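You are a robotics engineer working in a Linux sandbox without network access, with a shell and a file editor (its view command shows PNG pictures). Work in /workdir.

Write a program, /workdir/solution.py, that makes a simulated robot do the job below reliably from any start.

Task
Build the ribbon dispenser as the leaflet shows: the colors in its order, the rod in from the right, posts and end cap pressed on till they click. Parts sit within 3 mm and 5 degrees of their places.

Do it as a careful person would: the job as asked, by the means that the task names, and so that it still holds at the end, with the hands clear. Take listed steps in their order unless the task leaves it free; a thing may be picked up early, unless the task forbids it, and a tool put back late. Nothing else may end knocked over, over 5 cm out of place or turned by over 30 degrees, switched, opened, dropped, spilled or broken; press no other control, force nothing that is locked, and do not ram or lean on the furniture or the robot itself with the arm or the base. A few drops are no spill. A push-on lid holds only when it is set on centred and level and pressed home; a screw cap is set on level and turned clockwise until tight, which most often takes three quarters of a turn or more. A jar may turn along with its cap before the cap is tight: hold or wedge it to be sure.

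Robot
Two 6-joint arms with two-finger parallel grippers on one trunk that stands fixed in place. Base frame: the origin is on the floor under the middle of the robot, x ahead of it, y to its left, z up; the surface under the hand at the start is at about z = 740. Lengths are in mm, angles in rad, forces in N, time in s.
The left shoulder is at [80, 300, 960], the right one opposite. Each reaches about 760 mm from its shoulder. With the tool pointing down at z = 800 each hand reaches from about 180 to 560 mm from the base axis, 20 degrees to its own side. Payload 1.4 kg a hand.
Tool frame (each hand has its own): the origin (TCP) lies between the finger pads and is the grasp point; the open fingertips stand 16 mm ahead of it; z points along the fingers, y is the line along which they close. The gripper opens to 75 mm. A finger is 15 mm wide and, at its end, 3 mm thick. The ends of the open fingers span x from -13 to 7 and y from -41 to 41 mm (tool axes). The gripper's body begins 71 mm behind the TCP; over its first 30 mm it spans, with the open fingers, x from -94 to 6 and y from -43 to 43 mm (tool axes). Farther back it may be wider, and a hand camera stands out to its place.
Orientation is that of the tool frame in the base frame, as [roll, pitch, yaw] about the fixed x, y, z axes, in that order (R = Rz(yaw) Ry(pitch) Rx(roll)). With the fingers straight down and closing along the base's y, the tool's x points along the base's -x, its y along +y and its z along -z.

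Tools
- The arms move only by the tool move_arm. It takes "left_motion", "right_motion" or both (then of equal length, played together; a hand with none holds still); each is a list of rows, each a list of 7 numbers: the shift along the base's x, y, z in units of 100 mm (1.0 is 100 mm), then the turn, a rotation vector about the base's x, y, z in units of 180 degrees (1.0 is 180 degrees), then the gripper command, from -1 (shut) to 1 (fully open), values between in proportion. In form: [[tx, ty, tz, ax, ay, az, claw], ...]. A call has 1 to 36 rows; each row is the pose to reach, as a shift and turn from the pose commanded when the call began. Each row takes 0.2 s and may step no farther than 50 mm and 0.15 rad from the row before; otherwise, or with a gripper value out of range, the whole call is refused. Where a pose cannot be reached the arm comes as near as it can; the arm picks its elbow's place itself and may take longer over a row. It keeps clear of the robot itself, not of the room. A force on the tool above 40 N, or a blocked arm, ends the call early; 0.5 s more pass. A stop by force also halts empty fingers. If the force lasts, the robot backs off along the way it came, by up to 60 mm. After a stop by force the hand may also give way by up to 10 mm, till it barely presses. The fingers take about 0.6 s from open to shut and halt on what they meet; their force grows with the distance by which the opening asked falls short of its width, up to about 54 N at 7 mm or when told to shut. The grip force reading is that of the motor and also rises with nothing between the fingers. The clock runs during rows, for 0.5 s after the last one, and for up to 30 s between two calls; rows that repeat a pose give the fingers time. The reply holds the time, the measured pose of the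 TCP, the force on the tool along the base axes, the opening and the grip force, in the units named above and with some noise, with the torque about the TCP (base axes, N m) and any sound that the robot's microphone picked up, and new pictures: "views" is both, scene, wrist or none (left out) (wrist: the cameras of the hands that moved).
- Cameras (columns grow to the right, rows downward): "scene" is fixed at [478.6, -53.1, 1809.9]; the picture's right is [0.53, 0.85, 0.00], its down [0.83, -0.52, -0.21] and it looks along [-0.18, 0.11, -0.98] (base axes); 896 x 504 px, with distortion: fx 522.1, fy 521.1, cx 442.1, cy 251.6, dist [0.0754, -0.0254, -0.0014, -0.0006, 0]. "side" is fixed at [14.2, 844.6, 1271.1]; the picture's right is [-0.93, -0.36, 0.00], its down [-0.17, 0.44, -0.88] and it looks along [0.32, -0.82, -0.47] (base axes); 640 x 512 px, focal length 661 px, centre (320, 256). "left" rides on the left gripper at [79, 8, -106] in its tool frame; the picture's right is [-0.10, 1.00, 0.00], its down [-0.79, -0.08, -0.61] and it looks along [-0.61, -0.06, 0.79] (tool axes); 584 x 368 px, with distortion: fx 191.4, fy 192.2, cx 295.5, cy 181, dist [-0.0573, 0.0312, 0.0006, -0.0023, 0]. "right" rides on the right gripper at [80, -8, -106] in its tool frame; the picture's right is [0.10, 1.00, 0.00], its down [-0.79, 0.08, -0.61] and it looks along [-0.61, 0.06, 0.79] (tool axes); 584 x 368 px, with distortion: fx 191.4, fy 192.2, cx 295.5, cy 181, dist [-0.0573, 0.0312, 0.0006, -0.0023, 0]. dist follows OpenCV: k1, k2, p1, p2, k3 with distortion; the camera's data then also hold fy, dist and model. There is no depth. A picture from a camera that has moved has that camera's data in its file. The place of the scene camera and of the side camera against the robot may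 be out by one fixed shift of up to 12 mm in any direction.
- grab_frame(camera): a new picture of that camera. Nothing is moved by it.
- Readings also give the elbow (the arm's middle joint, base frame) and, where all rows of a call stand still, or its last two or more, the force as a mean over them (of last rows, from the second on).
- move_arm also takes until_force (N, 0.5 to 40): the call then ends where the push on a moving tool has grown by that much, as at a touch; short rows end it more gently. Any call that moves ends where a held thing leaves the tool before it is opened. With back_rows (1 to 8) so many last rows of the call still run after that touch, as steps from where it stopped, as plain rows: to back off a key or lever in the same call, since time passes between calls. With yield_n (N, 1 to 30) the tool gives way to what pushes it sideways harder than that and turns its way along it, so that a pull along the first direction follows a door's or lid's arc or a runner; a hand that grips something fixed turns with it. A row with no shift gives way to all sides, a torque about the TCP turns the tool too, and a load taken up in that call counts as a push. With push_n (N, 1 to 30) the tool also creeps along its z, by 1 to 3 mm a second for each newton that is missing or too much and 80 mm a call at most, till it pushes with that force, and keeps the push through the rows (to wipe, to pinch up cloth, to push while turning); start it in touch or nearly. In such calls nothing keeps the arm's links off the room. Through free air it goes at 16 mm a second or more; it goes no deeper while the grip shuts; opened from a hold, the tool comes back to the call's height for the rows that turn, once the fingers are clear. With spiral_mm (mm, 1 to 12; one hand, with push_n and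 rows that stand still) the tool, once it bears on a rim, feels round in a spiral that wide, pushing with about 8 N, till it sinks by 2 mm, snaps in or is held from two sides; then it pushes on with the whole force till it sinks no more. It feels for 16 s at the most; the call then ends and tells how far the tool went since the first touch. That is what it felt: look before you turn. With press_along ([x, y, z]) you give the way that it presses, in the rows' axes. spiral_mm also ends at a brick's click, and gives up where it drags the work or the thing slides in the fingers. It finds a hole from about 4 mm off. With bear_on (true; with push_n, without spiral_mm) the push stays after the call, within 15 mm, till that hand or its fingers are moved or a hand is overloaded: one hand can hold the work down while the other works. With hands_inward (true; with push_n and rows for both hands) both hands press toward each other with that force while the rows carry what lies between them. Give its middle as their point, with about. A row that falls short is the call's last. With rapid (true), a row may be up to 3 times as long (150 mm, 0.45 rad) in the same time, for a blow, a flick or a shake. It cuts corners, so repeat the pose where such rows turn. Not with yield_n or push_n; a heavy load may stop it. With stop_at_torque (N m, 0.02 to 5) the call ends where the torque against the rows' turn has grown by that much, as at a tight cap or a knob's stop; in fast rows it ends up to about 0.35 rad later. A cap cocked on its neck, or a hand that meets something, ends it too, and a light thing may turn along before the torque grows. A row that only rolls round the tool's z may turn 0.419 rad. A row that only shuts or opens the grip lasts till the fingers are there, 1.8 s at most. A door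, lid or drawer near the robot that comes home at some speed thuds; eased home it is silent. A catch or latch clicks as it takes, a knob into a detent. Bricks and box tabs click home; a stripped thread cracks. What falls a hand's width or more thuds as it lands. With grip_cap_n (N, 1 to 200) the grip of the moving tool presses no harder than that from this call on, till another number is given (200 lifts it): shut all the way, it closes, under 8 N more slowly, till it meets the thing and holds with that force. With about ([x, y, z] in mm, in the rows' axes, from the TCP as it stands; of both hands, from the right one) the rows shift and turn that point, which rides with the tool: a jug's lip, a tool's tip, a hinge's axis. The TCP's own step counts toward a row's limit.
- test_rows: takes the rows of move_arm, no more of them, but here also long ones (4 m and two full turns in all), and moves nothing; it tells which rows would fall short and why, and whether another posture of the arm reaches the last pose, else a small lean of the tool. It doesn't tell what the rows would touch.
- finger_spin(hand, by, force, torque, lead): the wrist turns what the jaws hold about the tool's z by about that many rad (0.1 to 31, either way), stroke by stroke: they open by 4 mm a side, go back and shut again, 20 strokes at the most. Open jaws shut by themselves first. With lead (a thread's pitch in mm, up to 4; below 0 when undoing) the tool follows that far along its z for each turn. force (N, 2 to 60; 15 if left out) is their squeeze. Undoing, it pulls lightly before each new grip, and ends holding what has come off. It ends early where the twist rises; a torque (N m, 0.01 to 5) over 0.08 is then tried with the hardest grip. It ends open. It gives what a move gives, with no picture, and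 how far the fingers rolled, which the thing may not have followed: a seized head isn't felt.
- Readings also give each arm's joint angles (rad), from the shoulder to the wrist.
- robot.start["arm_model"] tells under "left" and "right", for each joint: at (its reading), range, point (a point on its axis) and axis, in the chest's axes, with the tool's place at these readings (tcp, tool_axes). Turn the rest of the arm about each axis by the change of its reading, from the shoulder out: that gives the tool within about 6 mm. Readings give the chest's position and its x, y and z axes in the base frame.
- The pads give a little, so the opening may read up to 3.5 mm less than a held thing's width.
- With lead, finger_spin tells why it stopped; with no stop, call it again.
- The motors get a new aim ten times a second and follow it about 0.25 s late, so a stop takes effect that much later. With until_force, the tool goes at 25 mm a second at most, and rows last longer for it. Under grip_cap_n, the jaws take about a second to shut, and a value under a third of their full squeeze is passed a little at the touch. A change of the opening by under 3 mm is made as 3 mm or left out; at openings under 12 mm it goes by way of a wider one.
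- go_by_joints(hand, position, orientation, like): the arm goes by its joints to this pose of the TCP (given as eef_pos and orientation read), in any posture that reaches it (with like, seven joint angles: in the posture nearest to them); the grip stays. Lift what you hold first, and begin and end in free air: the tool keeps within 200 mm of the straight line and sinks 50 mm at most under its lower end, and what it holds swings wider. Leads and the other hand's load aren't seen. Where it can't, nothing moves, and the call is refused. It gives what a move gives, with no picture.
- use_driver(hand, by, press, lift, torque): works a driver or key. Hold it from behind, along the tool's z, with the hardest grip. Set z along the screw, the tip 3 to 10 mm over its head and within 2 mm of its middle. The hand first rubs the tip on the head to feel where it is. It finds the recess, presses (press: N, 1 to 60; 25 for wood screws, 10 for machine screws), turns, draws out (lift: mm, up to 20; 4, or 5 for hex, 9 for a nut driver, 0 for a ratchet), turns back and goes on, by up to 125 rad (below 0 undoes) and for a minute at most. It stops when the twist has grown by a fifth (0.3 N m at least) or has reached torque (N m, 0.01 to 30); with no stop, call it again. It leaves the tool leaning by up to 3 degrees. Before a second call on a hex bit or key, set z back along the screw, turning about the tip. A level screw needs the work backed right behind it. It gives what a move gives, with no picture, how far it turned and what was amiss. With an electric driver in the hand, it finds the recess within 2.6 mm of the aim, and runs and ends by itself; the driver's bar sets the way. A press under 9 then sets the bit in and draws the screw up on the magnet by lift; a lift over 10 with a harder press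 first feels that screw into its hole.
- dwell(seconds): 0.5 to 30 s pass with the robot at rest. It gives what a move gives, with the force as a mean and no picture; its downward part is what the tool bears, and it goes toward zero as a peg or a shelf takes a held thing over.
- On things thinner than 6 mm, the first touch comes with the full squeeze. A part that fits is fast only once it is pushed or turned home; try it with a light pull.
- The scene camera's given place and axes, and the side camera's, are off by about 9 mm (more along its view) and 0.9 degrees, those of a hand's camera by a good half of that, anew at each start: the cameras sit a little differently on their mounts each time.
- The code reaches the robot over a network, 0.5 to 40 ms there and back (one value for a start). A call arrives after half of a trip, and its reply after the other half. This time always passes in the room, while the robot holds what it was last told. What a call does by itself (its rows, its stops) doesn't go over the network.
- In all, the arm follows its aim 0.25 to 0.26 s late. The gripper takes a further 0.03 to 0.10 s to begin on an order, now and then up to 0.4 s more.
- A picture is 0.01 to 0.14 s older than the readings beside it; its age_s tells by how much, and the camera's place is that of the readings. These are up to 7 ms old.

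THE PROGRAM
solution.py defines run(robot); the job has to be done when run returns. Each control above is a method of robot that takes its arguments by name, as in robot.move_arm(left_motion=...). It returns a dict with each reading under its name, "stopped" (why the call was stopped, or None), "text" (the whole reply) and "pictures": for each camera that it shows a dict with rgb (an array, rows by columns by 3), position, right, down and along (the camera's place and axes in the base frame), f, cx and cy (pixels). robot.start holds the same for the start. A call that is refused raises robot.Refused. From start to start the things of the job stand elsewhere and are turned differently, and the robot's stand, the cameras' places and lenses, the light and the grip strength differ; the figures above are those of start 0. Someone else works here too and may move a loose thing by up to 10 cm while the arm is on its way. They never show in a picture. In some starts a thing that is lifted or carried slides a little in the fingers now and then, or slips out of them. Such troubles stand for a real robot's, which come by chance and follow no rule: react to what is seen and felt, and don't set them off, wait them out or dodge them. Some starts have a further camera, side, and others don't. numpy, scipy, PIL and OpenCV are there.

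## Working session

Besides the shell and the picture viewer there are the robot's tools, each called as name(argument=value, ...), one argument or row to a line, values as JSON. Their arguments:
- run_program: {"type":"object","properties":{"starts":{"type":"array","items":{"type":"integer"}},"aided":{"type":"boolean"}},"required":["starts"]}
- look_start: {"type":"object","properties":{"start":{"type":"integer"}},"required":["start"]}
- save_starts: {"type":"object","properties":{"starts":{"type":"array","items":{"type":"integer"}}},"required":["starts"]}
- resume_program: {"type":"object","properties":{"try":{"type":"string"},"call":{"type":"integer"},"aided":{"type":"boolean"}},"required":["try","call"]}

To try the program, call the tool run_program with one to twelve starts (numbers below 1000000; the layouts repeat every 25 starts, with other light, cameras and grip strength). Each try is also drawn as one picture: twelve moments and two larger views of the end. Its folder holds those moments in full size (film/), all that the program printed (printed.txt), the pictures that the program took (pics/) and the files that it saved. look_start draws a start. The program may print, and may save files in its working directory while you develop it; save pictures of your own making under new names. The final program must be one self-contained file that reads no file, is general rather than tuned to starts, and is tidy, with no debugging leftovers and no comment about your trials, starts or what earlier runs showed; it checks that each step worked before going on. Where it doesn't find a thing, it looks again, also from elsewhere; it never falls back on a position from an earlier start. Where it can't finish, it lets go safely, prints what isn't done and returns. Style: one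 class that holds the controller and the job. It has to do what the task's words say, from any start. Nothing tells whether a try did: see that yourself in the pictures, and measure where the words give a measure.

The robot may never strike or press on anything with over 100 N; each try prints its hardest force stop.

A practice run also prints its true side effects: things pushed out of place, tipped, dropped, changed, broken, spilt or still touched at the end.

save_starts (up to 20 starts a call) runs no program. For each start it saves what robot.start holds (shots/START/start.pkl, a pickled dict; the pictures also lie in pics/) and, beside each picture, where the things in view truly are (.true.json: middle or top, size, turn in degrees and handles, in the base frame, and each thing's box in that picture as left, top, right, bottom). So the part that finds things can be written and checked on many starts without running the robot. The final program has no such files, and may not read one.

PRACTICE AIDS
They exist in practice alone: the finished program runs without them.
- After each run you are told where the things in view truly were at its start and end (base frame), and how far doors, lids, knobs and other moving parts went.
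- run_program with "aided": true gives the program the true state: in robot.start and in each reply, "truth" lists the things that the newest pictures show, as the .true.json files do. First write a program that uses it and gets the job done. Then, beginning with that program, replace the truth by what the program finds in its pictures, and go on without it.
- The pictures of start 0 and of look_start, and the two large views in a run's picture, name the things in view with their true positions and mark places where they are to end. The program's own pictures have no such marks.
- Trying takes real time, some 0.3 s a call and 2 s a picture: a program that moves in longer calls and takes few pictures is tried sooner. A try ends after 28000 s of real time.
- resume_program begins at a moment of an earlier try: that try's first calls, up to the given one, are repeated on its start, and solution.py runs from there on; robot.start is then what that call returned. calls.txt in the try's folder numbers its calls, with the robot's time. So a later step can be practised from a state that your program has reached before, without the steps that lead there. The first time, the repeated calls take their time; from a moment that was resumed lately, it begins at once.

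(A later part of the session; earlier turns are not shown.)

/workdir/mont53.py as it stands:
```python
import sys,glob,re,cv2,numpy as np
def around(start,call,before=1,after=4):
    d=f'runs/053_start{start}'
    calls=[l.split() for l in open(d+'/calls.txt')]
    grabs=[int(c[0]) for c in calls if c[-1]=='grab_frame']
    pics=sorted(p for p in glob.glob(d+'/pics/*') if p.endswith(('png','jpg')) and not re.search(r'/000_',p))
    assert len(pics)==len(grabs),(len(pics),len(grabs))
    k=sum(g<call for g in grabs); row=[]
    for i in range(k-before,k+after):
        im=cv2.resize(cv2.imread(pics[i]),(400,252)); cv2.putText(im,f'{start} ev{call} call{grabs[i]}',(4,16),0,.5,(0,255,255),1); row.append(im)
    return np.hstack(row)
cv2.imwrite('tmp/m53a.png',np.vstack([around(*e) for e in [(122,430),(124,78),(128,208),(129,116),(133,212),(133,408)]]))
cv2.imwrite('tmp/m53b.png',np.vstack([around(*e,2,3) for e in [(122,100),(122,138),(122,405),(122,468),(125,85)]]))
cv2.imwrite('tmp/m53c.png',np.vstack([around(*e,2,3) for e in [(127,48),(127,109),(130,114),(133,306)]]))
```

run_program(
  starts=[157,158,159,160,161,163,164,165,166,167,168,169],
)

```text
start 157: the program ran to its end; ended at 651 s after 391 calls; force stops 0; side effects: none; picture: runs/059_start157/film.png
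truly, at the start (base frame, mm): dispenser base middle [365.0, 118.0, 758.0], turned -177.0 degrees; white divider middle [333.0, 476.0, 779.0], turned -98.0 degrees; white divider middle [327.0, 431.0, 779.0], turned -98.0 degrees; white divider middle [320.0, 385.0, 779.0], turned -98.0 degrees; white divider middle [314.0, 340.0, 779.0], turned -98.0 degrees; white divider middle [308.0, 294.0, 779.0], turned -98.0 degrees; pink ribbon spool middle [431.0, 338.0, 776.0], turned -8.0 degrees; green ribbon spool middle [423.0, 275.0, 776.0], turned -8.0 degrees; yellow ribbon spool middle [448.0, 465.0, 776.0], turned -8.0 degrees; purple ribbon spool middle [440.0, 402.0, 776.0], turned -8.0 degrees; spool rod middle [485.0, -234.0, 764.0], turned -175.0 degrees; dark guide bar middle [419.0, -239.0, 760.0], turned -85.0 degrees; rod end cap middle [350.0, -320.0, 759.0], turned 5.0 degrees; brass guide post middle [270.0, -163.0, 748.0], turned 141.0 degrees; brass guide post middle [340.0, -203.0, 756.0], turned -4.0 degrees; spool board middle [375.0, 378.0, 750.0], turned -98.0 degrees
truly, at the end (base frame, mm): dispenser base middle [382.0, 35.0, 758.0], turned -90.0 degrees; white divider middle [402.0, -49.0, 785.0], turned -90.0 degrees; white divider middle [402.0, -7.0, 785.0], turned -89.0 degrees; white divider middle [402.0, 35.0, 785.0], turned -90.0 degrees; white divider middle [401.0, 77.0, 785.0], turned -90.0 degrees; white divider middle [401.0, 118.0, 785.0], turned -90.0 degrees; pink ribbon spool middle [401.0, 99.0, 794.0], turned 0.0 degrees; green ribbon spool middle [402.0, 55.0, 794.0], turned 0.0 degrees; yellow ribbon spool middle [401.0, 13.0, 794.0], turned 0.0 degrees; purple ribbon spool middle [402.0, -26.0, 794.0], turned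 1.0 degrees; spool rod middle [401.0, 35.0, 794.0], turned -180.0 degrees; dark guide bar middle [334.0, 34.0, 791.0], turned -90.0 degrees; rod end cap middle [400.0, 136.0, 794.0], turned 0.0 degrees; brass guide post middle [333.0, 118.0, 781.0], turned -22.0 degrees; brass guide post middle [335.0, -50.0, 781.0], turned -170.0 degrees; spool board middle [375.0, 378.0, 750.0], turned -98.0 degrees
The dispenser is built.

start 158: the program ran to its end; ended at 885 s after 468 calls; force stops 0; side effects: none; picture: runs/059_start158/film.png
truly, at the start (base frame, mm): dispenser base middle [360.0, 51.0, 758.0], turned 89.0 degrees; white divider middle [291.0, 472.0, 779.0], turned -85.0 degrees; white divider middle [296.0, 426.0, 779.0], turned -85.0 degrees; white divider middle [300.0, 380.0, 779.0], turned -85.0 degrees; white divider middle [305.0, 334.0, 779.0], turned -85.0 degrees; white divider middle [309.0, 289.0, 779.0], turned -85.0 degrees; pink ribbon spool middle [419.0, 359.0, 776.0], turned 5.0 degrees; green ribbon spool middle [425.0, 296.0, 776.0], turned 5.0 degrees; yellow ribbon spool middle [406.0, 487.0, 776.0], turned 5.0 degrees; purple ribbon spool middle [413.0, 423.0, 776.0], turned 5.0 degrees; spool rod middle [479.0, -227.0, 764.0], turned 177.0 degrees; dark guide bar middle [414.0, -222.0, 760.0], turned -93.0 degrees; rod end cap middle [334.0, -293.0, 759.0], turned -3.0 degrees; brass guide post middle [310.0, -131.0, 756.0], turned -24.0 degrees; brass guide post middle [326.0, -238.0, 756.0], turned -147.0 degrees; spool board middle [355.0, 385.0, 750.0], turned -85.0 degrees
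truly, at the end (base frame, mm): dispenser base middle [387.0, 56.0, 758.0], turned -86.0 degrees; white divider middle [413.0, -25.0, 785.0], turned -86.0 degrees; white divider middle [410.0, 16.0, 785.0], turned -86.0 degrees; white divider middle [407.0, 58.0, 785.0], turned -86.0 degrees; white divider middle [404.0, 100.0, 785.0], turned -86.0 degrees; white divider middle [401.0, 141.0, 785.0], turned -86.0 degrees; pink ribbon spool middle [402.0, 120.0, 794.0], turned 4.0 degrees; green ribbon spool middle [405.0, 79.0, 794.0], turned 4.0 degrees; yellow ribbon spool middle [408.0, 38.0, 794.0], turned 4.0 degrees; purple ribbon spool middle [411.0, -3.0, 794.0], turned 4.0 degrees; spool rod middle [407.0, 59.0, 794.0], turned -176.0 degrees; dark guide bar middle [339.0, 53.0, 791.0], turned -86.0 degrees; rod end cap middle [400.0, 159.0, 794.0], turned -176.0 degrees; brass guide post middle [333.0, 137.0, 781.0], turned 6.0 degrees; brass guide post middle [345.0, -31.0, 781.0], turned 4.0 degrees; spool board middle [355.0, 385.0, 750.0], turned -85.0 degrees
The dispenser is built.

start 159: the program ran to its end; ended at 765 s after 452 calls; force stops 0; side effects: none; picture: runs/059_start159/film.png
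truly, at the start (base frame, mm): dispenser base middle [494.0, 25.0, 758.0], turned 146.0 degrees; white divider middle [326.0, 391.0, 779.0], turned -87.0 degrees; white divider middle [329.0, 346.0, 779.0], turned -87.0 degrees; white divider middle [331.0, 300.0, 779.0], turned -87.0 degrees; white divider middle [334.0, 254.0, 779.0], turned -87.0 degrees; white divider middle [336.0, 208.0, 779.0], turned -87.0 degrees; pink ribbon spool middle [449.0, 274.0, 776.0], turned 3.0 degrees; green ribbon spool middle [452.0, 210.0, 776.0], turned 3.0 degrees; yellow ribbon spool middle [441.0, 402.0, 776.0], turned 3.0 degrees; purple ribbon spool middle [445.0, 338.0, 776.0], turned 3.0 degrees; spool rod middle [518.0, -291.0, 764.0], turned -168.0 degrees; dark guide bar middle [453.0, -303.0, 760.0], turned -78.0 degrees; rod end cap middle [394.0, -391.0, 759.0], turned 12.0 degrees; brass guide post middle [341.0, -237.0, 756.0], turned 115.0 degrees; brass guide post middle [378.0, -288.0, 756.0], turned -86.0 degrees; spool board middle [386.0, 303.0, 750.0], turned -87.0 degrees
truly, at the end (base frame, mm): dispenser base middle [386.0, 5.0, 758.0], turned -89.0 degrees; white divider middle [407.0, -79.0, 785.0], turned -89.0 degrees; white divider middle [406.0, -37.0, 785.0], turned -90.0 degrees; white divider middle [406.0, 5.0, 785.0], turned -90.0 degrees; white divider middle [406.0, 47.0, 785.0], turned -90.0 degrees; white divider middle [405.0, 89.0, 785.0], turned -89.0 degrees; pink ribbon spool middle [406.0, 68.0, 794.0], turned 1.0 degrees; green ribbon spool middle [407.0, 25.0, 794.0], turned -179.0 degrees; yellow ribbon spool middle [407.0, -15.0, 794.0], turned 1.0 degrees; purple ribbon spool middle [407.0, -58.0, 794.0], turned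 0.0 degrees; spool rod middle [405.0, 4.0, 794.0], turned -179.0 degrees; dark guide bar middle [339.0, 5.0, 791.0], turned 90.0 degrees; rod end cap middle [404.0, 105.0, 794.0], turned 1.0 degrees; brass guide post middle [338.0, 88.0, 781.0], turned 179.0 degrees; brass guide post middle [339.0, -80.0, 781.0], turned 103.0 degrees; rod board middle [448.0, -304.0, 752.0], turned -79.0 degrees
The dispenser is built.

start 160: the program ran to its end; ended at 682 s after 390 calls; force stops 0; side effects: none; picture: runs/059_start160/film.png
truly, at the start (base frame, mm): dispenser base middle [481.0, 60.0, 758.0], turned 23.0 degrees; white divider middle [344.0, 468.0, 779.0], turned -89.0 degrees; white divider middle [345.0, 422.0, 779.0], turned -89.0 degrees; white divider middle [346.0, 376.0, 779.0], turned -89.0 degrees; white divider middle [347.0, 330.0, 779.0], turned -89.0 degrees; white divider middle [347.0, 284.0, 779.0], turned -89.0 degrees; pink ribbon spool middle [462.0, 346.0, 776.0], turned 1.0 degrees; green ribbon spool middle [463.0, 282.0, 776.0], turned 1.0 degrees; yellow ribbon spool middle [460.0, 474.0, 776.0], turned 1.0 degrees; purple ribbon spool middle [461.0, 410.0, 776.0], turned 1.0 degrees; spool rod middle [566.0, -214.0, 764.0], turned 178.0 degrees; dark guide bar middle [500.0, -211.0, 760.0], turned -92.0 degrees; rod end cap middle [421.0, -282.0, 759.0], turned -2.0 degrees; brass guide post middle [429.0, -150.0, 756.0], turned 23.0 degrees; brass guide post middle [422.0, -217.0, 756.0], turned -40.0 degrees; spool board middle [401.0, 377.0, 750.0], turned -89.0 degrees
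truly, at the end (base frame, mm): dispenser base middle [385.0, 66.0, 758.0], turned -89.0 degrees; white divider middle [406.0, -18.0, 785.0], turned -89.0 degrees; white divider middle [405.0, 24.0, 785.0], turned -89.0 degrees; white divider middle [405.0, 66.0, 785.0], turned -89.0 degrees; white divider middle [404.0, 108.0, 785.0], turned -89.0 degrees; white divider middle [404.0, 149.0, 785.0], turned -89.0 degrees; pink ribbon spool middle [405.0, 128.0, 794.0], turned -179.0 degrees; green ribbon spool middle [404.0, 88.0, 794.0], turned 1.0 degrees; yellow ribbon spool middle [406.0, 44.0, 794.0], turned -179.0 degrees; purple ribbon spool middle [405.0, 5.0, 794.0], turned 1.0 degrees; spool rod middle [404.0, 65.0, 794.0], turned -179.0 degrees; dark guide bar middle [338.0, 64.0, 791.0], turned -89.0 degrees; rod end cap middle [402.0, 166.0, 794.0], turned 2.0 degrees; brass guide post middle [336.0, 149.0, 781.0], turned 14.0 degrees; brass guide post middle [339.0, -19.0, 781.0], turned -167.0 degrees; spool board middle [401.0, 377.0, 750.0], turned -89.0 degrees
The dispenser is built.

start 161: the program ran to its end; ended at 659 s after 398 calls; force stops 0; side effects: none; picture: runs/059_start161/film.png
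truly, at the start (base frame, mm): dispenser base middle [463.0, -60.0, 758.0], turned -17.0 degrees; white divider middle [385.0, 345.0, 779.0], turned -93.0 degrees; white divider middle [383.0, 299.0, 779.0], turned -93.0 degrees; white divider middle [380.0, 253.0, 779.0], turned -93.0 degrees; white divider middle [378.0, 207.0, 779.0], turned -93.0 degrees; white divider middle [376.0, 161.0, 779.0], turned -93.0 degrees; pink ribbon spool middle [494.0, 215.0, 776.0], turned -3.0 degrees; green ribbon spool middle [491.0, 151.0, 776.0], turned -3.0 degrees; yellow ribbon spool middle [501.0, 343.0, 776.0], turned -3.0 degrees; purple ribbon spool middle [498.0, 279.0, 776.0], turned -3.0 degrees; spool rod middle [601.0, -323.0, 764.0], turned 177.0 degrees; dark guide bar middle [536.0, -319.0, 760.0], turned -93.0 degrees; rod end cap middle [457.0, -390.0, 759.0], turned -3.0 degrees; brass guide post middle [454.0, -219.0, 756.0], turned -9.0 degrees; brass guide post middle [471.0, -278.0, 756.0], turned -116.0 degrees; rod board middle [531.0, -318.0, 752.0], turned -93.0 degrees
truly, at the end (base frame, mm): dispenser base middle [399.0, -22.0, 758.0], turned -87.0 degrees; white divider middle [424.0, -105.0, 785.0], turned -87.0 degrees; white divider middle [421.0, -63.0, 785.0], turned -87.0 degrees; white divider middle [419.0, -21.0, 785.0], turned -87.0 degrees; white divider middle [416.0, 21.0, 785.0], turned -87.0 degrees; white divider middle [414.0, 62.0, 785.0], turned -87.0 degrees; pink ribbon spool middle [414.0, 41.0, 794.0], turned 3.0 degrees; green ribbon spool middle [417.0, 0.0, 794.0], turned 3.0 degrees; yellow ribbon spool middle [420.0, -41.0, 794.0], turned 3.0 degrees; purple ribbon spool middle [422.0, -82.0, 794.0], turned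 3.0 degrees; spool rod middle [418.0, -21.0, 794.0], turned -177.0 degrees; dark guide bar middle [351.0, -25.0, 791.0], turned -87.0 degrees; rod end cap middle [412.0, 80.0, 794.0], turned -176.0 degrees; brass guide post middle [346.0, 59.0, 781.0], turned 131.0 degrees; brass guide post middle [355.0, -109.0, 781.0], turned -128.0 degrees; rod board middle [530.0, -318.0, 752.0], turned -93.0 degrees
The dispenser is built.

start 163: the program ran to its end; ended at 800 s after 465 calls; force stops 0; side effects: none; picture: runs/059_start163/film.png
truly, at the start (base frame, mm): dispenser base middle [448.0, -2.0, 758.0], turned 16.0 degrees; white divider middle [346.0, 361.0, 779.0], turned -81.0 degrees; white divider middle [353.0, 316.0, 779.0], turned -81.0 degrees; white divider middle [361.0, 271.0, 779.0], turned -81.0 degrees; white divider middle [368.0, 225.0, 779.0], turned -81.0 degrees; white divider middle [375.0, 180.0, 779.0], turned -81.0 degrees; pink ribbon spool middle [480.0, 258.0, 776.0], turned 9.0 degrees; green ribbon spool middle [490.0, 195.0, 776.0], turned 9.0 degrees; yellow ribbon spool middle [459.0, 384.0, 776.0], turned 9.0 degrees; purple ribbon spool middle [470.0, 321.0, 776.0], turned 9.0 degrees; spool rod middle [549.0, -317.0, 764.0], turned -174.0 degrees; dark guide bar middle [484.0, -322.0, 760.0], turned -84.0 degrees; rod end cap middle [416.0, -404.0, 759.0], turned 5.0 degrees; brass guide post middle [375.0, -221.0, 756.0], turned 133.0 degrees; brass guide post middle [429.0, -279.0, 756.0], turned 164.0 degrees; spool board middle [415.0, 279.0, 750.0], turned -81.0 degrees
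truly, at the end (base frame, mm): dispenser base middle [401.0, 2.0, 758.0], turned -90.0 degrees; white divider middle [421.0, -82.0, 785.0], turned -90.0 degrees; white divider middle [421.0, -40.0, 785.0], turned -90.0 degrees; white divider middle [421.0, 2.0, 785.0], turned -90.0 degrees; white divider middle [421.0, 44.0, 785.0], turned -90.0 degrees; white divider middle [421.0, 85.0, 785.0], turned -90.0 degrees; pink ribbon spool middle [420.0, 66.0, 794.0], turned 0.0 degrees; green ribbon spool middle [420.0, 24.0, 794.0], turned 0.0 degrees; yellow ribbon spool middle [421.0, -19.0, 794.0], turned 0.0 degrees; purple ribbon spool middle [421.0, -59.0, 794.0], turned 0.0 degrees; spool rod middle [422.0, 2.0, 794.0], turned -180.0 degrees; dark guide bar middle [353.0, 1.0, 791.0], turned 90.0 degrees; rod end cap middle [422.0, 103.0, 794.0], turned 0.0 degrees; brass guide post middle [353.0, 86.0, 781.0], turned -41.0 degrees; brass guide post middle [353.0, -82.0, 781.0], turned -99.0 degrees; rod board middle [479.0, -323.0, 752.0], turned -85.0 degrees
The dispenser is built.

start 164: the program ran to its end; ended at 787 s after 441 calls; force stops 0; side effects: none; picture: runs/059_start164/film.png
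truly, at the start (base frame, mm): dispenser base middle [331.0, 151.0, 758.0], turned -159.0 degrees; white divider middle [259.0, 568.0, 779.0], turned -82.0 degrees; white divider middle [265.0, 522.0, 779.0], turned -82.0 degrees; white divider middle [271.0, 477.0, 779.0], turned -82.0 degrees; white divider middle [277.0, 431.0, 779.0], turned -82.0 degrees; white divider middle [284.0, 386.0, 779.0], turned -82.0 degrees; pink ribbon spool middle [390.0, 461.0, 776.0], turned 8.0 degrees; green ribbon spool middle [399.0, 397.0, 776.0], turned 8.0 degrees; yellow ribbon spool middle [373.0, 587.0, 776.0], turned 8.0 degrees; purple ribbon spool middle [382.0, 524.0, 776.0], turned 8.0 degrees; spool rod middle [436.0, -111.0, 764.0], turned 180.0 degrees; dark guide bar middle [370.0, -109.0, 760.0], turned -90.0 degrees; rod end cap middle [294.0, -184.0, 759.0], turned 0.0 degrees; brass guide post middle [276.0, 0.0, 756.0], turned -153.0 degrees; brass guide post middle [323.0, -65.0, 756.0], turned -90.0 degrees; rod board middle [365.0, -109.0, 752.0], turned -90.0 degrees
truly, at the end (base frame, mm): dispenser base middle [397.0, 162.0, 758.0], turned -90.0 degrees; white divider middle [417.0, 78.0, 785.0], turned -90.0 degrees; white divider middle [417.0, 120.0, 785.0], turned -90.0 degrees; white divider middle [416.0, 162.0, 785.0], turned -90.0 degrees; white divider middle [416.0, 204.0, 785.0], turned -90.0 degrees; white divider middle [416.0, 245.0, 785.0], turned -90.0 degrees; pink ribbon spool middle [416.0, 224.0, 794.0], turned 0.0 degrees; green ribbon spool middle [418.0, 184.0, 794.0], turned 179.0 degrees; yellow ribbon spool middle [417.0, 140.0, 794.0], turned -180.0 degrees; purple ribbon spool middle [417.0, 99.0, 794.0], turned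 0.0 degrees; spool rod middle [416.0, 162.0, 794.0], turned -180.0 degrees; dark guide bar middle [349.0, 162.0, 791.0], turned -90.0 degrees; rod end cap middle [415.0, 263.0, 794.0], turned -180.0 degrees; brass guide post middle [348.0, 246.0, 781.0], turned -145.0 degrees; brass guide post middle [349.0, 78.0, 781.0], turned 177.0 degrees; spool board middle [326.0, 484.0, 750.0], turned -82.0 degrees
The dispenser is built.

start 165: the program ran to its end; ended at 693 s after 387 calls; force stops 0; side effects: none; picture: runs/059_start165/film.png
truly, at the start (base frame, mm): dispenser base middle [414.0, 189.0, 758.0], turned 26.0 degrees; white divider middle [350.0, 543.0, 779.0], turned -74.0 degrees; white divider middle [363.0, 498.0, 779.0], turned -74.0 degrees; white divider middle [376.0, 454.0, 779.0], turned -74.0 degrees; white divider middle [388.0, 410.0, 779.0], turned -74.0 degrees; white divider middle [401.0, 366.0, 779.0], turned -74.0 degrees; pink ribbon spool middle [496.0, 455.0, 776.0], turned 16.0 degrees; green ribbon spool middle [514.0, 394.0, 776.0], turned 16.0 degrees; yellow ribbon spool middle [461.0, 578.0, 776.0], turned 16.0 degrees; purple ribbon spool middle [478.0, 517.0, 776.0], turned 16.0 degrees; spool rod middle [535.0, -89.0, 764.0], turned -162.0 degrees; dark guide bar middle [473.0, -108.0, 760.0], turned -72.0 degrees; rod end cap middle [424.0, -203.0, 759.0], turned 18.0 degrees; brass guide post middle [400.0, -38.0, 756.0], turned -95.0 degrees; brass guide post middle [432.0, -93.0, 756.0], turned 48.0 degrees; rod board middle [468.0, -110.0, 752.0], turned -72.0 degrees
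truly, at the end (base frame, mm): dispenser base middle [361.0, 139.0, 758.0], turned -87.0 degrees; white divider middle [385.0, 56.0, 785.0], turned -87.0 degrees; white divider middle [383.0, 98.0, 785.0], turned -87.0 degrees; white divider middle [381.0, 140.0, 785.0], turned -87.0 degrees; white divider middle [379.0, 182.0, 785.0], turned -87.0 degrees; white divider middle [377.0, 223.0, 785.0], turned -87.0 degrees; pink ribbon spool middle [378.0, 204.0, 794.0], turned -177.0 degrees; green ribbon spool middle [380.0, 161.0, 794.0], turned -177.0 degrees; yellow ribbon spool middle [382.0, 120.0, 794.0], turned -176.0 degrees; purple ribbon spool middle [384.0, 79.0, 794.0], turned -177.0 degrees; spool rod middle [381.0, 140.0, 794.0], turned -177.0 degrees; dark guide bar middle [314.0, 137.0, 791.0], turned -87.0 degrees; rod end cap middle [375.0, 240.0, 794.0], turned -177.0 degrees; brass guide post middle [317.0, 53.0, 781.0], turned -21.0 degrees; brass guide post middle [309.0, 220.0, 781.0], turned 105.0 degrees; spool board middle [429.0, 469.0, 750.0], turned -74.0 degrees
The dispenser is built.

start 166: the program ran to its end; ended at 670 s after 389 calls; force stops 0; side effects: none; picture: runs/059_start166/film.png
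truly, at the start (base frame, mm): dispenser base middle [355.0, -37.0, 758.0], turned 67.0 degrees; white divider middle [335.0, 377.0, 779.0], turned -97.0 degrees; white divider middle [330.0, 331.0, 779.0], turned -97.0 degrees; white divider middle [325.0, 285.0, 779.0], turned -97.0 degrees; white divider middle [319.0, 239.0, 779.0], turned -97.0 degrees; white divider middle [314.0, 194.0, 779.0], turned -97.0 degrees; pink ribbon spool middle [436.0, 240.0, 776.0], turned -7.0 degrees; green ribbon spool middle [429.0, 176.0, 776.0], turned -7.0 degrees; yellow ribbon spool middle [451.0, 367.0, 776.0], turned -7.0 degrees; purple ribbon spool middle [443.0, 304.0, 776.0], turned -7.0 degrees; spool rod middle [482.0, -331.0, 764.0], turned 173.0 degrees; dark guide bar middle [418.0, -322.0, 760.0], turned -97.0 degrees; rod end cap middle [333.0, -387.0, 759.0], turned -7.0 degrees; brass guide post middle [353.0, -233.0, 763.0], turned 83.0 degrees; brass guide post middle [346.0, -269.0, 756.0], turned 125.0 degrees; spool board middle [379.0, 279.0, 750.0], turned -97.0 degrees
truly, at the end (base frame, mm): dispenser base middle [382.0, -1.0, 758.0], turned -90.0 degrees; white divider middle [402.0, -85.0, 785.0], turned -90.0 degrees; white divider middle [402.0, -43.0, 785.0], turned -90.0 degrees; white divider middle [402.0, -1.0, 785.0], turned -90.0 degrees; white divider middle [401.0, 41.0, 785.0], turned -90.0 degrees; white divider middle [401.0, 83.0, 785.0], turned -90.0 degrees; pink ribbon spool middle [402.0, 63.0, 794.0], turned 0.0 degrees; green ribbon spool middle [402.0, 21.0, 794.0], turned 1.0 degrees; yellow ribbon spool middle [402.0, -20.0, 794.0], turned 0.0 degrees; purple ribbon spool middle [403.0, -63.0, 794.0], turned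 1.0 degrees; spool rod middle [401.0, -1.0, 794.0], turned -180.0 degrees; dark guide bar middle [334.0, -2.0, 791.0], turned -90.0 degrees; rod end cap middle [400.0, 100.0, 794.0], turned 1.0 degrees; brass guide post middle [335.0, -85.0, 781.0], turned 138.0 degrees; brass guide post middle [334.0, 83.0, 781.0], turned 179.0 degrees; rod board middle [412.0, -321.0, 752.0], turned -97.0 degrees
The dispenser is built.

start 167: the program ran to its end; ended at 707 s after 411 calls; force stops 0; side effects: none; picture: runs/059_start167/film.png
truly, at the start (base frame, mm): dispenser base middle [563.0, 12.0, 758.0], turned -7.0 degrees; white divider middle [486.0, 416.0, 779.0], turned -99.0 degrees; white divider middle [478.0, 370.0, 779.0], turned -99.0 degrees; white divider middle [471.0, 325.0, 779.0], turned -99.0 degrees; white divider middle [464.0, 280.0, 779.0], turned -99.0 degrees; white divider middle [456.0, 234.0, 779.0], turned -99.0 degrees; pink ribbon spool middle [580.0, 275.0, 776.0], turned -9.0 degrees; green ribbon spool middle [570.0, 211.0, 776.0], turned -9.0 degrees; yellow ribbon spool middle [601.0, 401.0, 776.0], turned -9.0 degrees; purple ribbon spool middle [591.0, 338.0, 776.0], turned -9.0 degrees; spool rod middle [628.0, -227.0, 764.0], turned -157.0 degrees; dark guide bar middle [567.0, -251.0, 760.0], turned -67.0 degrees; rod end cap middle [526.0, -350.0, 759.0], turned 23.0 degrees; brass guide post middle [482.0, -249.0, 756.0], turned -42.0 degrees; brass guide post middle [535.0, -281.0, 756.0], turned -160.0 degrees; rod board middle [562.0, -253.0, 752.0], turned -67.0 degrees
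truly, at the end (base frame, mm): dispenser base middle [461.0, 11.0, 758.0], turned -89.0 degrees; white divider middle [482.0, -73.0, 785.0], turned -89.0 degrees; white divider middle [481.0, -31.0, 785.0], turned -89.0 degrees; white divider middle [481.0, 11.0, 785.0], turned -89.0 degrees; white divider middle [480.0, 53.0, 785.0], turned -89.0 degrees; white divider middle [479.0, 95.0, 785.0], turned -89.0 degrees; pink ribbon spool middle [480.0, 73.0, 794.0], turned -179.0 degrees; green ribbon spool middle [482.0, 34.0, 794.0], turned -178.0 degrees; yellow ribbon spool middle [481.0, -9.0, 794.0], turned -179.0 degrees; purple ribbon spool middle [482.0, -51.0, 794.0], turned 2.0 degrees; spool rod middle [481.0, 10.0, 794.0], turned -179.0 degrees; dark guide bar middle [413.0, 11.0, 791.0], turned 91.0 degrees; rod end cap middle [479.0, 111.0, 794.0], turned -179.0 degrees; brass guide post middle [412.0, 94.0, 781.0], turned -172.0 degrees; brass guide post middle [414.0, -74.0, 781.0], turned -98.0 degrees; rod board middle [563.0, -253.0, 752.0], turned -67.0 degrees
The dispenser is built.

start 168: the program ran to its end; ended at 815 s after 460 calls; force stops 0; side effects: none; picture: runs/059_start168/film.png
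truly, at the start (base frame, mm): dispenser base middle [470.0, 27.0, 758.0], turned -127.0 degrees; white divider middle [348.0, 429.0, 779.0], turned -91.0 degrees; white divider middle [347.0, 383.0, 779.0], turned -91.0 degrees; white divider middle [346.0, 337.0, 779.0], turned -91.0 degrees; white divider middle [345.0, 291.0, 779.0], turned -91.0 degrees; white divider middle [345.0, 245.0, 779.0], turned -91.0 degrees; pink ribbon spool middle [461.0, 303.0, 776.0], turned -1.0 degrees; green ribbon spool middle [460.0, 239.0, 776.0], turned -1.0 degrees; yellow ribbon spool middle [464.0, 431.0, 776.0], turned -1.0 degrees; purple ribbon spool middle [463.0, 367.0, 776.0], turned -1.0 degrees; spool rod middle [517.0, -287.0, 764.0], turned -169.0 degrees; dark guide bar middle [452.0, -298.0, 760.0], turned -79.0 degrees; rod end cap middle [392.0, -386.0, 759.0], turned 11.0 degrees; brass guide post middle [356.0, -252.0, 756.0], turned -33.0 degrees; brass guide post middle [370.0, -316.0, 756.0], turned -11.0 degrees; spool board middle [401.0, 336.0, 750.0], turned -91.0 degrees
truly, at the end (base frame, mm): dispenser base middle [398.0, 10.0, 758.0], turned -92.0 degrees; white divider middle [415.0, -75.0, 785.0], turned -92.0 degrees; white divider middle [416.0, -33.0, 785.0], turned -92.0 degrees; white divider middle [417.0, 9.0, 785.0], turned -92.0 degrees; white divider middle [419.0, 51.0, 785.0], turned -92.0 degrees; white divider middle [420.0, 93.0, 785.0], turned -92.0 degrees; pink ribbon spool middle [420.0, 72.0, 794.0], turned -2.0 degrees; green ribbon spool middle [418.0, 29.0, 794.0], turned -2.0 degrees; yellow ribbon spool middle [417.0, -11.0, 794.0], turned -2.0 degrees; purple ribbon spool middle [416.0, -53.0, 794.0],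 turned -2.0 degrees; spool rod middle [418.0, 9.0, 794.0], turned 178.0 degrees; dark guide bar middle [350.0, 11.0, 791.0], turned 88.0 degrees; rod end cap middle [420.0, 110.0, 794.0], turned -2.0 degrees; brass guide post middle [353.0, 95.0, 781.0], turned -90.0 degrees; brass guide post middle [347.0, -73.0, 781.0], turned -156.0 degrees; rod board middle [447.0, -299.0, 752.0], turned -79.0 degrees
The dispenser is built.

start 169: the program ran to its end; ended at 727 s after 437 calls; force stops 0; side effects: none; picture: runs/059_start169/film.png
truly, at the start (base frame, mm): dispenser base middle [536.0, 67.0, 758.0], turned 148.0 degrees; white divider middle [494.0, 458.0, 779.0], turned -98.0 degrees; white divider middle [487.0, 412.0, 779.0], turned -98.0 degrees; white divider middle [480.0, 367.0, 779.0], turned -98.0 degrees; white divider middle [473.0, 321.0, 779.0], turned -98.0 degrees; white divider middle [467.0, 276.0, 779.0], turned -98.0 degrees; pink ribbon spool middle [590.0, 318.0, 776.0], turned -8.0 degrees; green ribbon spool middle [581.0, 255.0, 776.0], turned -8.0 degrees; yellow ribbon spool middle [609.0, 445.0, 776.0], turned -8.0 degrees; purple ribbon spool middle [599.0, 381.0, 776.0], turned -8.0 degrees; spool rod middle [617.0, -220.0, 764.0], turned -171.0 degrees; dark guide bar middle [552.0, -230.0, 760.0], turned -81.0 degrees; rod end cap middle [490.0, -316.0, 759.0], turned 9.0 degrees; brass guide post middle [465.0, -162.0, 763.0], turned 99.0 degrees; brass guide post middle [477.0, -215.0, 756.0], turned 136.0 degrees; rod board middle [547.0, -230.0, 752.0], turned -81.0 degrees
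truly, at the end (base frame, mm): dispenser base middle [468.0, 35.0, 758.0], turned -90.0 degrees; white divider middle [488.0, -50.0, 785.0], turned -90.0 degrees; white divider middle [488.0, -8.0, 785.0], turned -90.0 degrees; white divider middle [488.0, 35.0, 785.0], turned -90.0 degrees; white divider middle [488.0, 77.0, 785.0], turned -90.0 degrees; white divider middle [488.0, 119.0, 785.0], turned -90.0 degrees; pink ribbon spool middle [488.0, 99.0, 794.0], turned 176.0 degrees; green ribbon spool middle [489.0, 56.0, 794.0], turned -179.0 degrees; yellow ribbon spool middle [488.0, 15.0, 794.0], turned -180.0 degrees; purple ribbon spool middle [488.0, -27.0, 794.0], turned 0.0 degrees; spool rod middle [487.0, 34.0, 794.0], turned -180.0 degrees; dark guide bar middle [420.0, 35.0, 791.0], turned 90.0 degrees; rod end cap middle [487.0, 135.0, 794.0], turned -180.0 degrees; brass guide post middle [420.0, 119.0, 781.0], turned 108.0 degrees; brass guide post middle [420.0, -49.0, 781.0], turned -125.0 degrees; rod board middle [547.0, -230.0, 752.0], turned -81.0 degrees
The dispenser is built.
```

```bash
cd /workdir && cat > meas059.py <<'E'
import numpy as np
D={
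157:((382,35,-90),[(402,-49,-90),(402,-7,-89),(402,35,-90),(401,77,-90),(401,118,-90)],[(401,99,0),(402,55,0),(401,13,0),(402,-26,1)],(401,35,-180),(334,34,-90),(400,136,0),[(335,-50),(333,118)]),
158:((387,56,-86),[(413,-25,-86),(410,16,-86),(407,58,-86),(404,100,-86),(401,141,-86)],[(402,120,4),(405,79,4),(408,38,4),(411,-3,4)],(407,59,-176),(339,53,-86),(400,159,-176),[(345,-31),(333,137)]),
159:((386,5,-89),[(407,-79,-89),(406,-37,-90),(406,5,-90),(406,47,-90),(405,89,-89)],[(406,68,1),(407,25,-179),(407,-15,1),(407,-58,0)],(405,4,-179),(339,5,90),(404,105,1),[(339,-80),(338,88)]),
160:((385,66,-89),[(406,-18,-89),(405,24,-89),(405,66,-89),(404,108,-89),(404,149,-89)],[(405,128,-179),(404,88,1),(406,44,-179),(405,5,1)],(404,65,-179),(338,64,-89),(402,166,2),[(339,-19),(336,149)]),
161:((399,-22,-87),[(424,-105,-87),(421,-63,-87),(419,-21,-87),(416,21,-87),(414,62,-87)],[(414,41,3),(417,0,3),(420,-41,3),(422,-82,3)],(418,-21,-177),(351,-25,-87),(412,80,-176),[(355,-109),(346,59)]),
163:((401,2,-90),[(421,-82,-90),(421,-40,-90),(421,2,-90),(421,44,-90),(421,85,-90)],[(420,66,0),(420,24,0),(421,-19,0),(421,-59,0)],(422,2,-180),(353,1,90),(422,103,0),[(353,-82),(353,86)]),
164:((397,162,-90),[(417,78,-90),(417,120,-90),(416,162,-90),(416,204,-90),(416,245,-90)],[(416,224,0),(418,184,179),(417,140,-180),(417,99,0)],(416,162,-180),(349,162,-90),(415,263,-180),[(349,78),(348,246)]),
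165:((361,139,-87),[(385,56,-87),(383,98,-87),(381,140,-87),(379,182,-87),(377,223,-87)],[(378,204,-177),(380,161,-177),(382,120,-176),(384,79,-177)],(381,140,-177),(314,137,-87),(375,240,-177),[(317,53),(309,220)]),
166:((382,-1,-90),[(402,-85,-90),(402,-43,-90),(402,-1,-90),(401,41,-90),(401,83,-90)],[(402,63,0),(402,21,1),(402,-20,0),(403,-63,1)],(401,-1,-180),(334,-2,-90),(400,100,1),[(335,-85),(334,83)]),
167:((461,11,-89),[(482,-73,-89),(481,-31,-89),(481,11,-89),(480,53,-89),(479,95,-89)],[(480,73,-179),(482,34,-178),(481,-9,-179),(482,-51,2)],(481,10,-179),(413,11,91),(479,111,-179),[(414,-74),(412,94)]),
168:((398,10,-92),[(415,-75,-92),(416,-33,-92),(417,9,-92),(419,51,-92),(420,93,-92)],[(420,72,-2),(418,29,-2),(417,-11,-2),(416,-53,-2)],(418,9,178),(350,11,88),(420,110,-2),[(347,-73),(353,95)]),
169:((468,35,-90),[(488,-50,-90),(488,-8,-90),(488,35,-90),(488,77,-90),(488,119,-90)],[(488,99,176),(489,56,-179),(488,15,-180),(488,-27,0)],(487,34,-180),(420,35,90),(487,135,-180),[(420,-49),(420,119)]),
}
E
sed -n '/^for n,/,$p' meas057.py >> meas059.py; python3 meas059.py
for d in runs/059_*; do echo $d; awk 'NR>3' $d/calls.txt | grep "dwell\|go_by"; done; cmp solution.py final_059.py && cmp solution.py runs/059_start169/solution.py && echo same; grep -n "open(\|pickle\|truth\|imwrite\|imread" solution.py; grep -n "print(" solution.py; grep -n "^class \|^def run\|^import\|^from" solution.py
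```

```text
157 div 1.0 spools [1.1 1.  1.6 2.2] rod [-0.1 -1. ] cap [-101.1   -0.8] bar 0.1 turn 1
158 div 1.1 spools [0.7 0.5 1.3 2.2] rod [-1.3  0.2] cap [-101.5    0.4] bar 0.1 turn 0
159 div 0.9 spools [0.4 1.  1.5 0.5] rod [ 0.6 -1.3] cap [-100.4   -1.7] bar 1.0 turn 1
160 div 1.3 spools [1.5 1.2 1.3 2.3] rod [ 1.2 -1.3] cap [-99.8  -1.5] bar 1.2 turn 1
161 div 0.9 spools [1.4 0.5 1.2 2.1] rod [-0.2 -0.6] cap [-101.4   -1.2] bar 0.3 turn 1
163 div 1.0 spools [1.4 1.4 0.  2. ] rod [0. 1.] cap [-101.    1.] bar 1.0 turn 0
164 div 1.3 spools [1.3 1.6 1.3 0.3] rod [ 0.3 -0.7] cap [-100.7   -1.1] bar 0.3 turn 1
165 div 0.7 spools [1.3 0.2 1.2 2.1] rod [-0.2  0.1] cap [-100.3   -1.1] bar 1.1 turn 1
166 div 1.1 spools [0.7 0.7 1.8 0.7] rod [ 0.3 -1.3] cap [-100.7   -1.7] bar 1.0 turn 1
167 div 1.0 spools [1.  2.4 1.1 1.1] rod [ 1. -0.] cap [-100.1   -0.8] bar 0.9 turn 1
168 div 1.0 spools [0.3 1.1 1.2 1.2] rod [-0.2  0. ] cap [-101.2   -1.6] bar 0.2 turn 0
169 div 1.0 spools [1. 1. 1. 1.] rod [ 1. -1.] cap [-100.   -1.] bar 0.0 turn 4
runs/059_start157
runs/059_start158
119 184.3 s dwell
121 186.6 s go_by_joints
123 188.5 s go_by_joints
242 399.2 s dwell
244 401.1 s go_by_joints
246 403.9 s go_by_joints
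261 450.1 s dwell
263 452.0 s go_by_joints
265 455.3 s go_by_joints
runs/059_start159
119 180.6 s dwell
141 208.8 s dwell
runs/059_start160
22 56.2 s go_by_joints
runs/059_start161
376 611.9 s dwell
runs/059_start163
79 137.6 s dwell
runs/059_start164
287 493.6 s dwell
289 495.4 s go_by_joints
runs/059_start165
runs/059_start166
runs/059_start167
runs/059_start168
runs/059_start169
96 150.7 s dwell
same
2528:            print(f"Stopped, because {trouble}.")
2534:        print("Not done: " + (", ".join(undone) or "the whole job") if undone or not self.seats else "The dispenser is built.")
12:import contextlib
13:import functools
14:import itertools
16:import cv2
17:import numpy as np
18:from scipy.linalg import block_diag
19:from scipy.spatial import ConvexHull, cKDTree
20:from scipy.spatial.transform import Rotation
214:class Solid:
387:class Picture:
448:class Body:
517:class Edges:
773:class Part(Body):
881:class Seat:
904:class Arm(Body):
1008:class Belief:
1204:class Ground:
1299:class Halt(Exception):
1303:class Builder:
2537:def run(robot):
```

View /workdir/runs/059_start169/film.png

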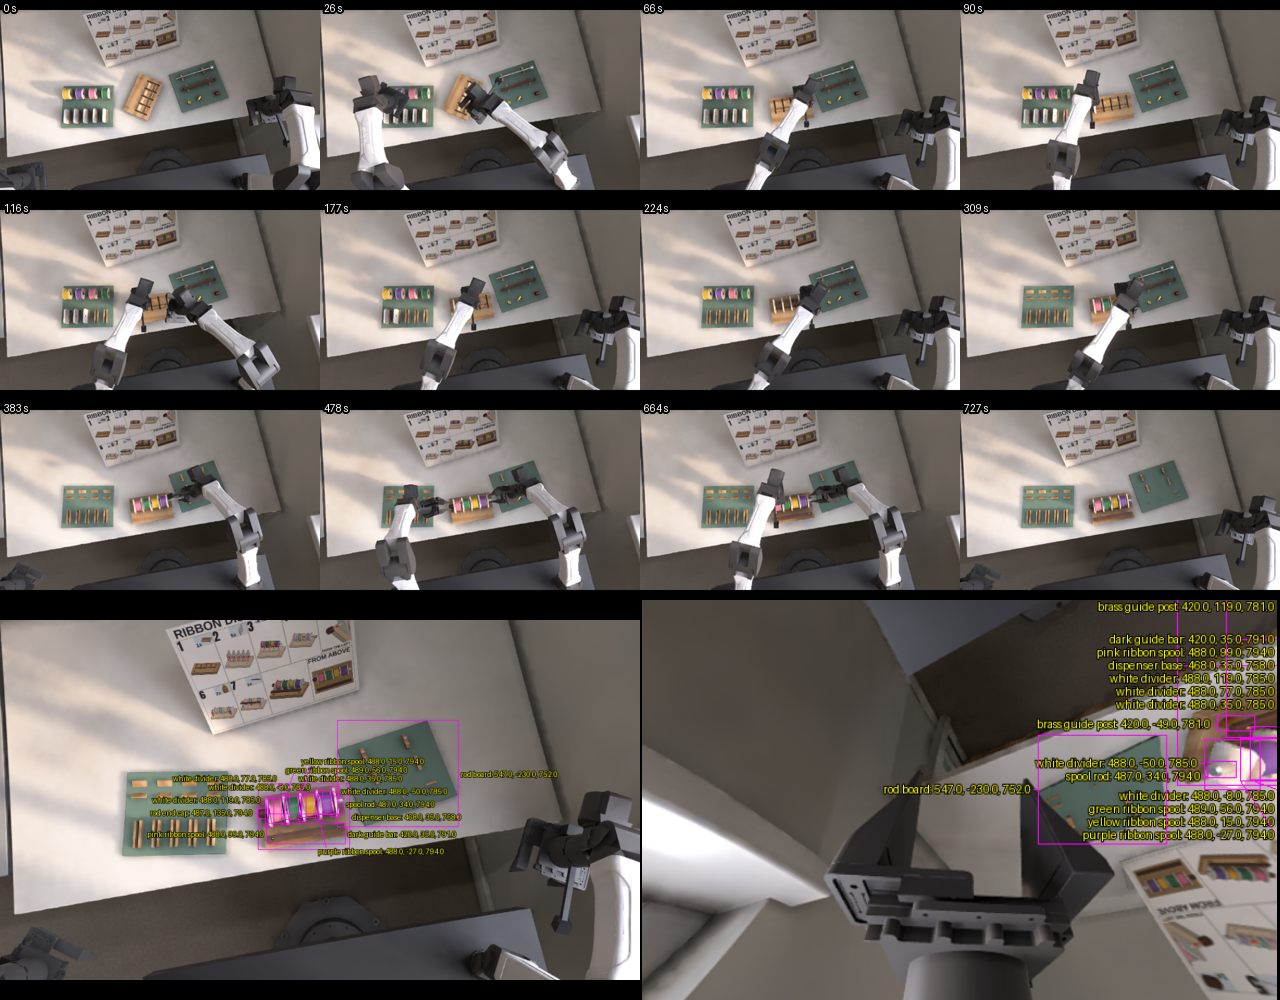

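```bash
cd /workdir && sed -e 's/053/059/' -e '/^cv2.imwrite/d' mont53.py > mont59.py
cat >> mont59.py <<'E'
cv2.imwrite('tmp/m59a.png',np.vstack([around(*e) for e in [(158,119),(158,242),(158,261),(164,287),(160,22)]]))
cv2.imwrite('tmp/m59b.png',np.vstack([around(*e,2,3) for e in [(159,119),(159,141),(161,376),(163,79),(169,96)]]))
E
python3 mont59.py
```

```text
(no output)
```

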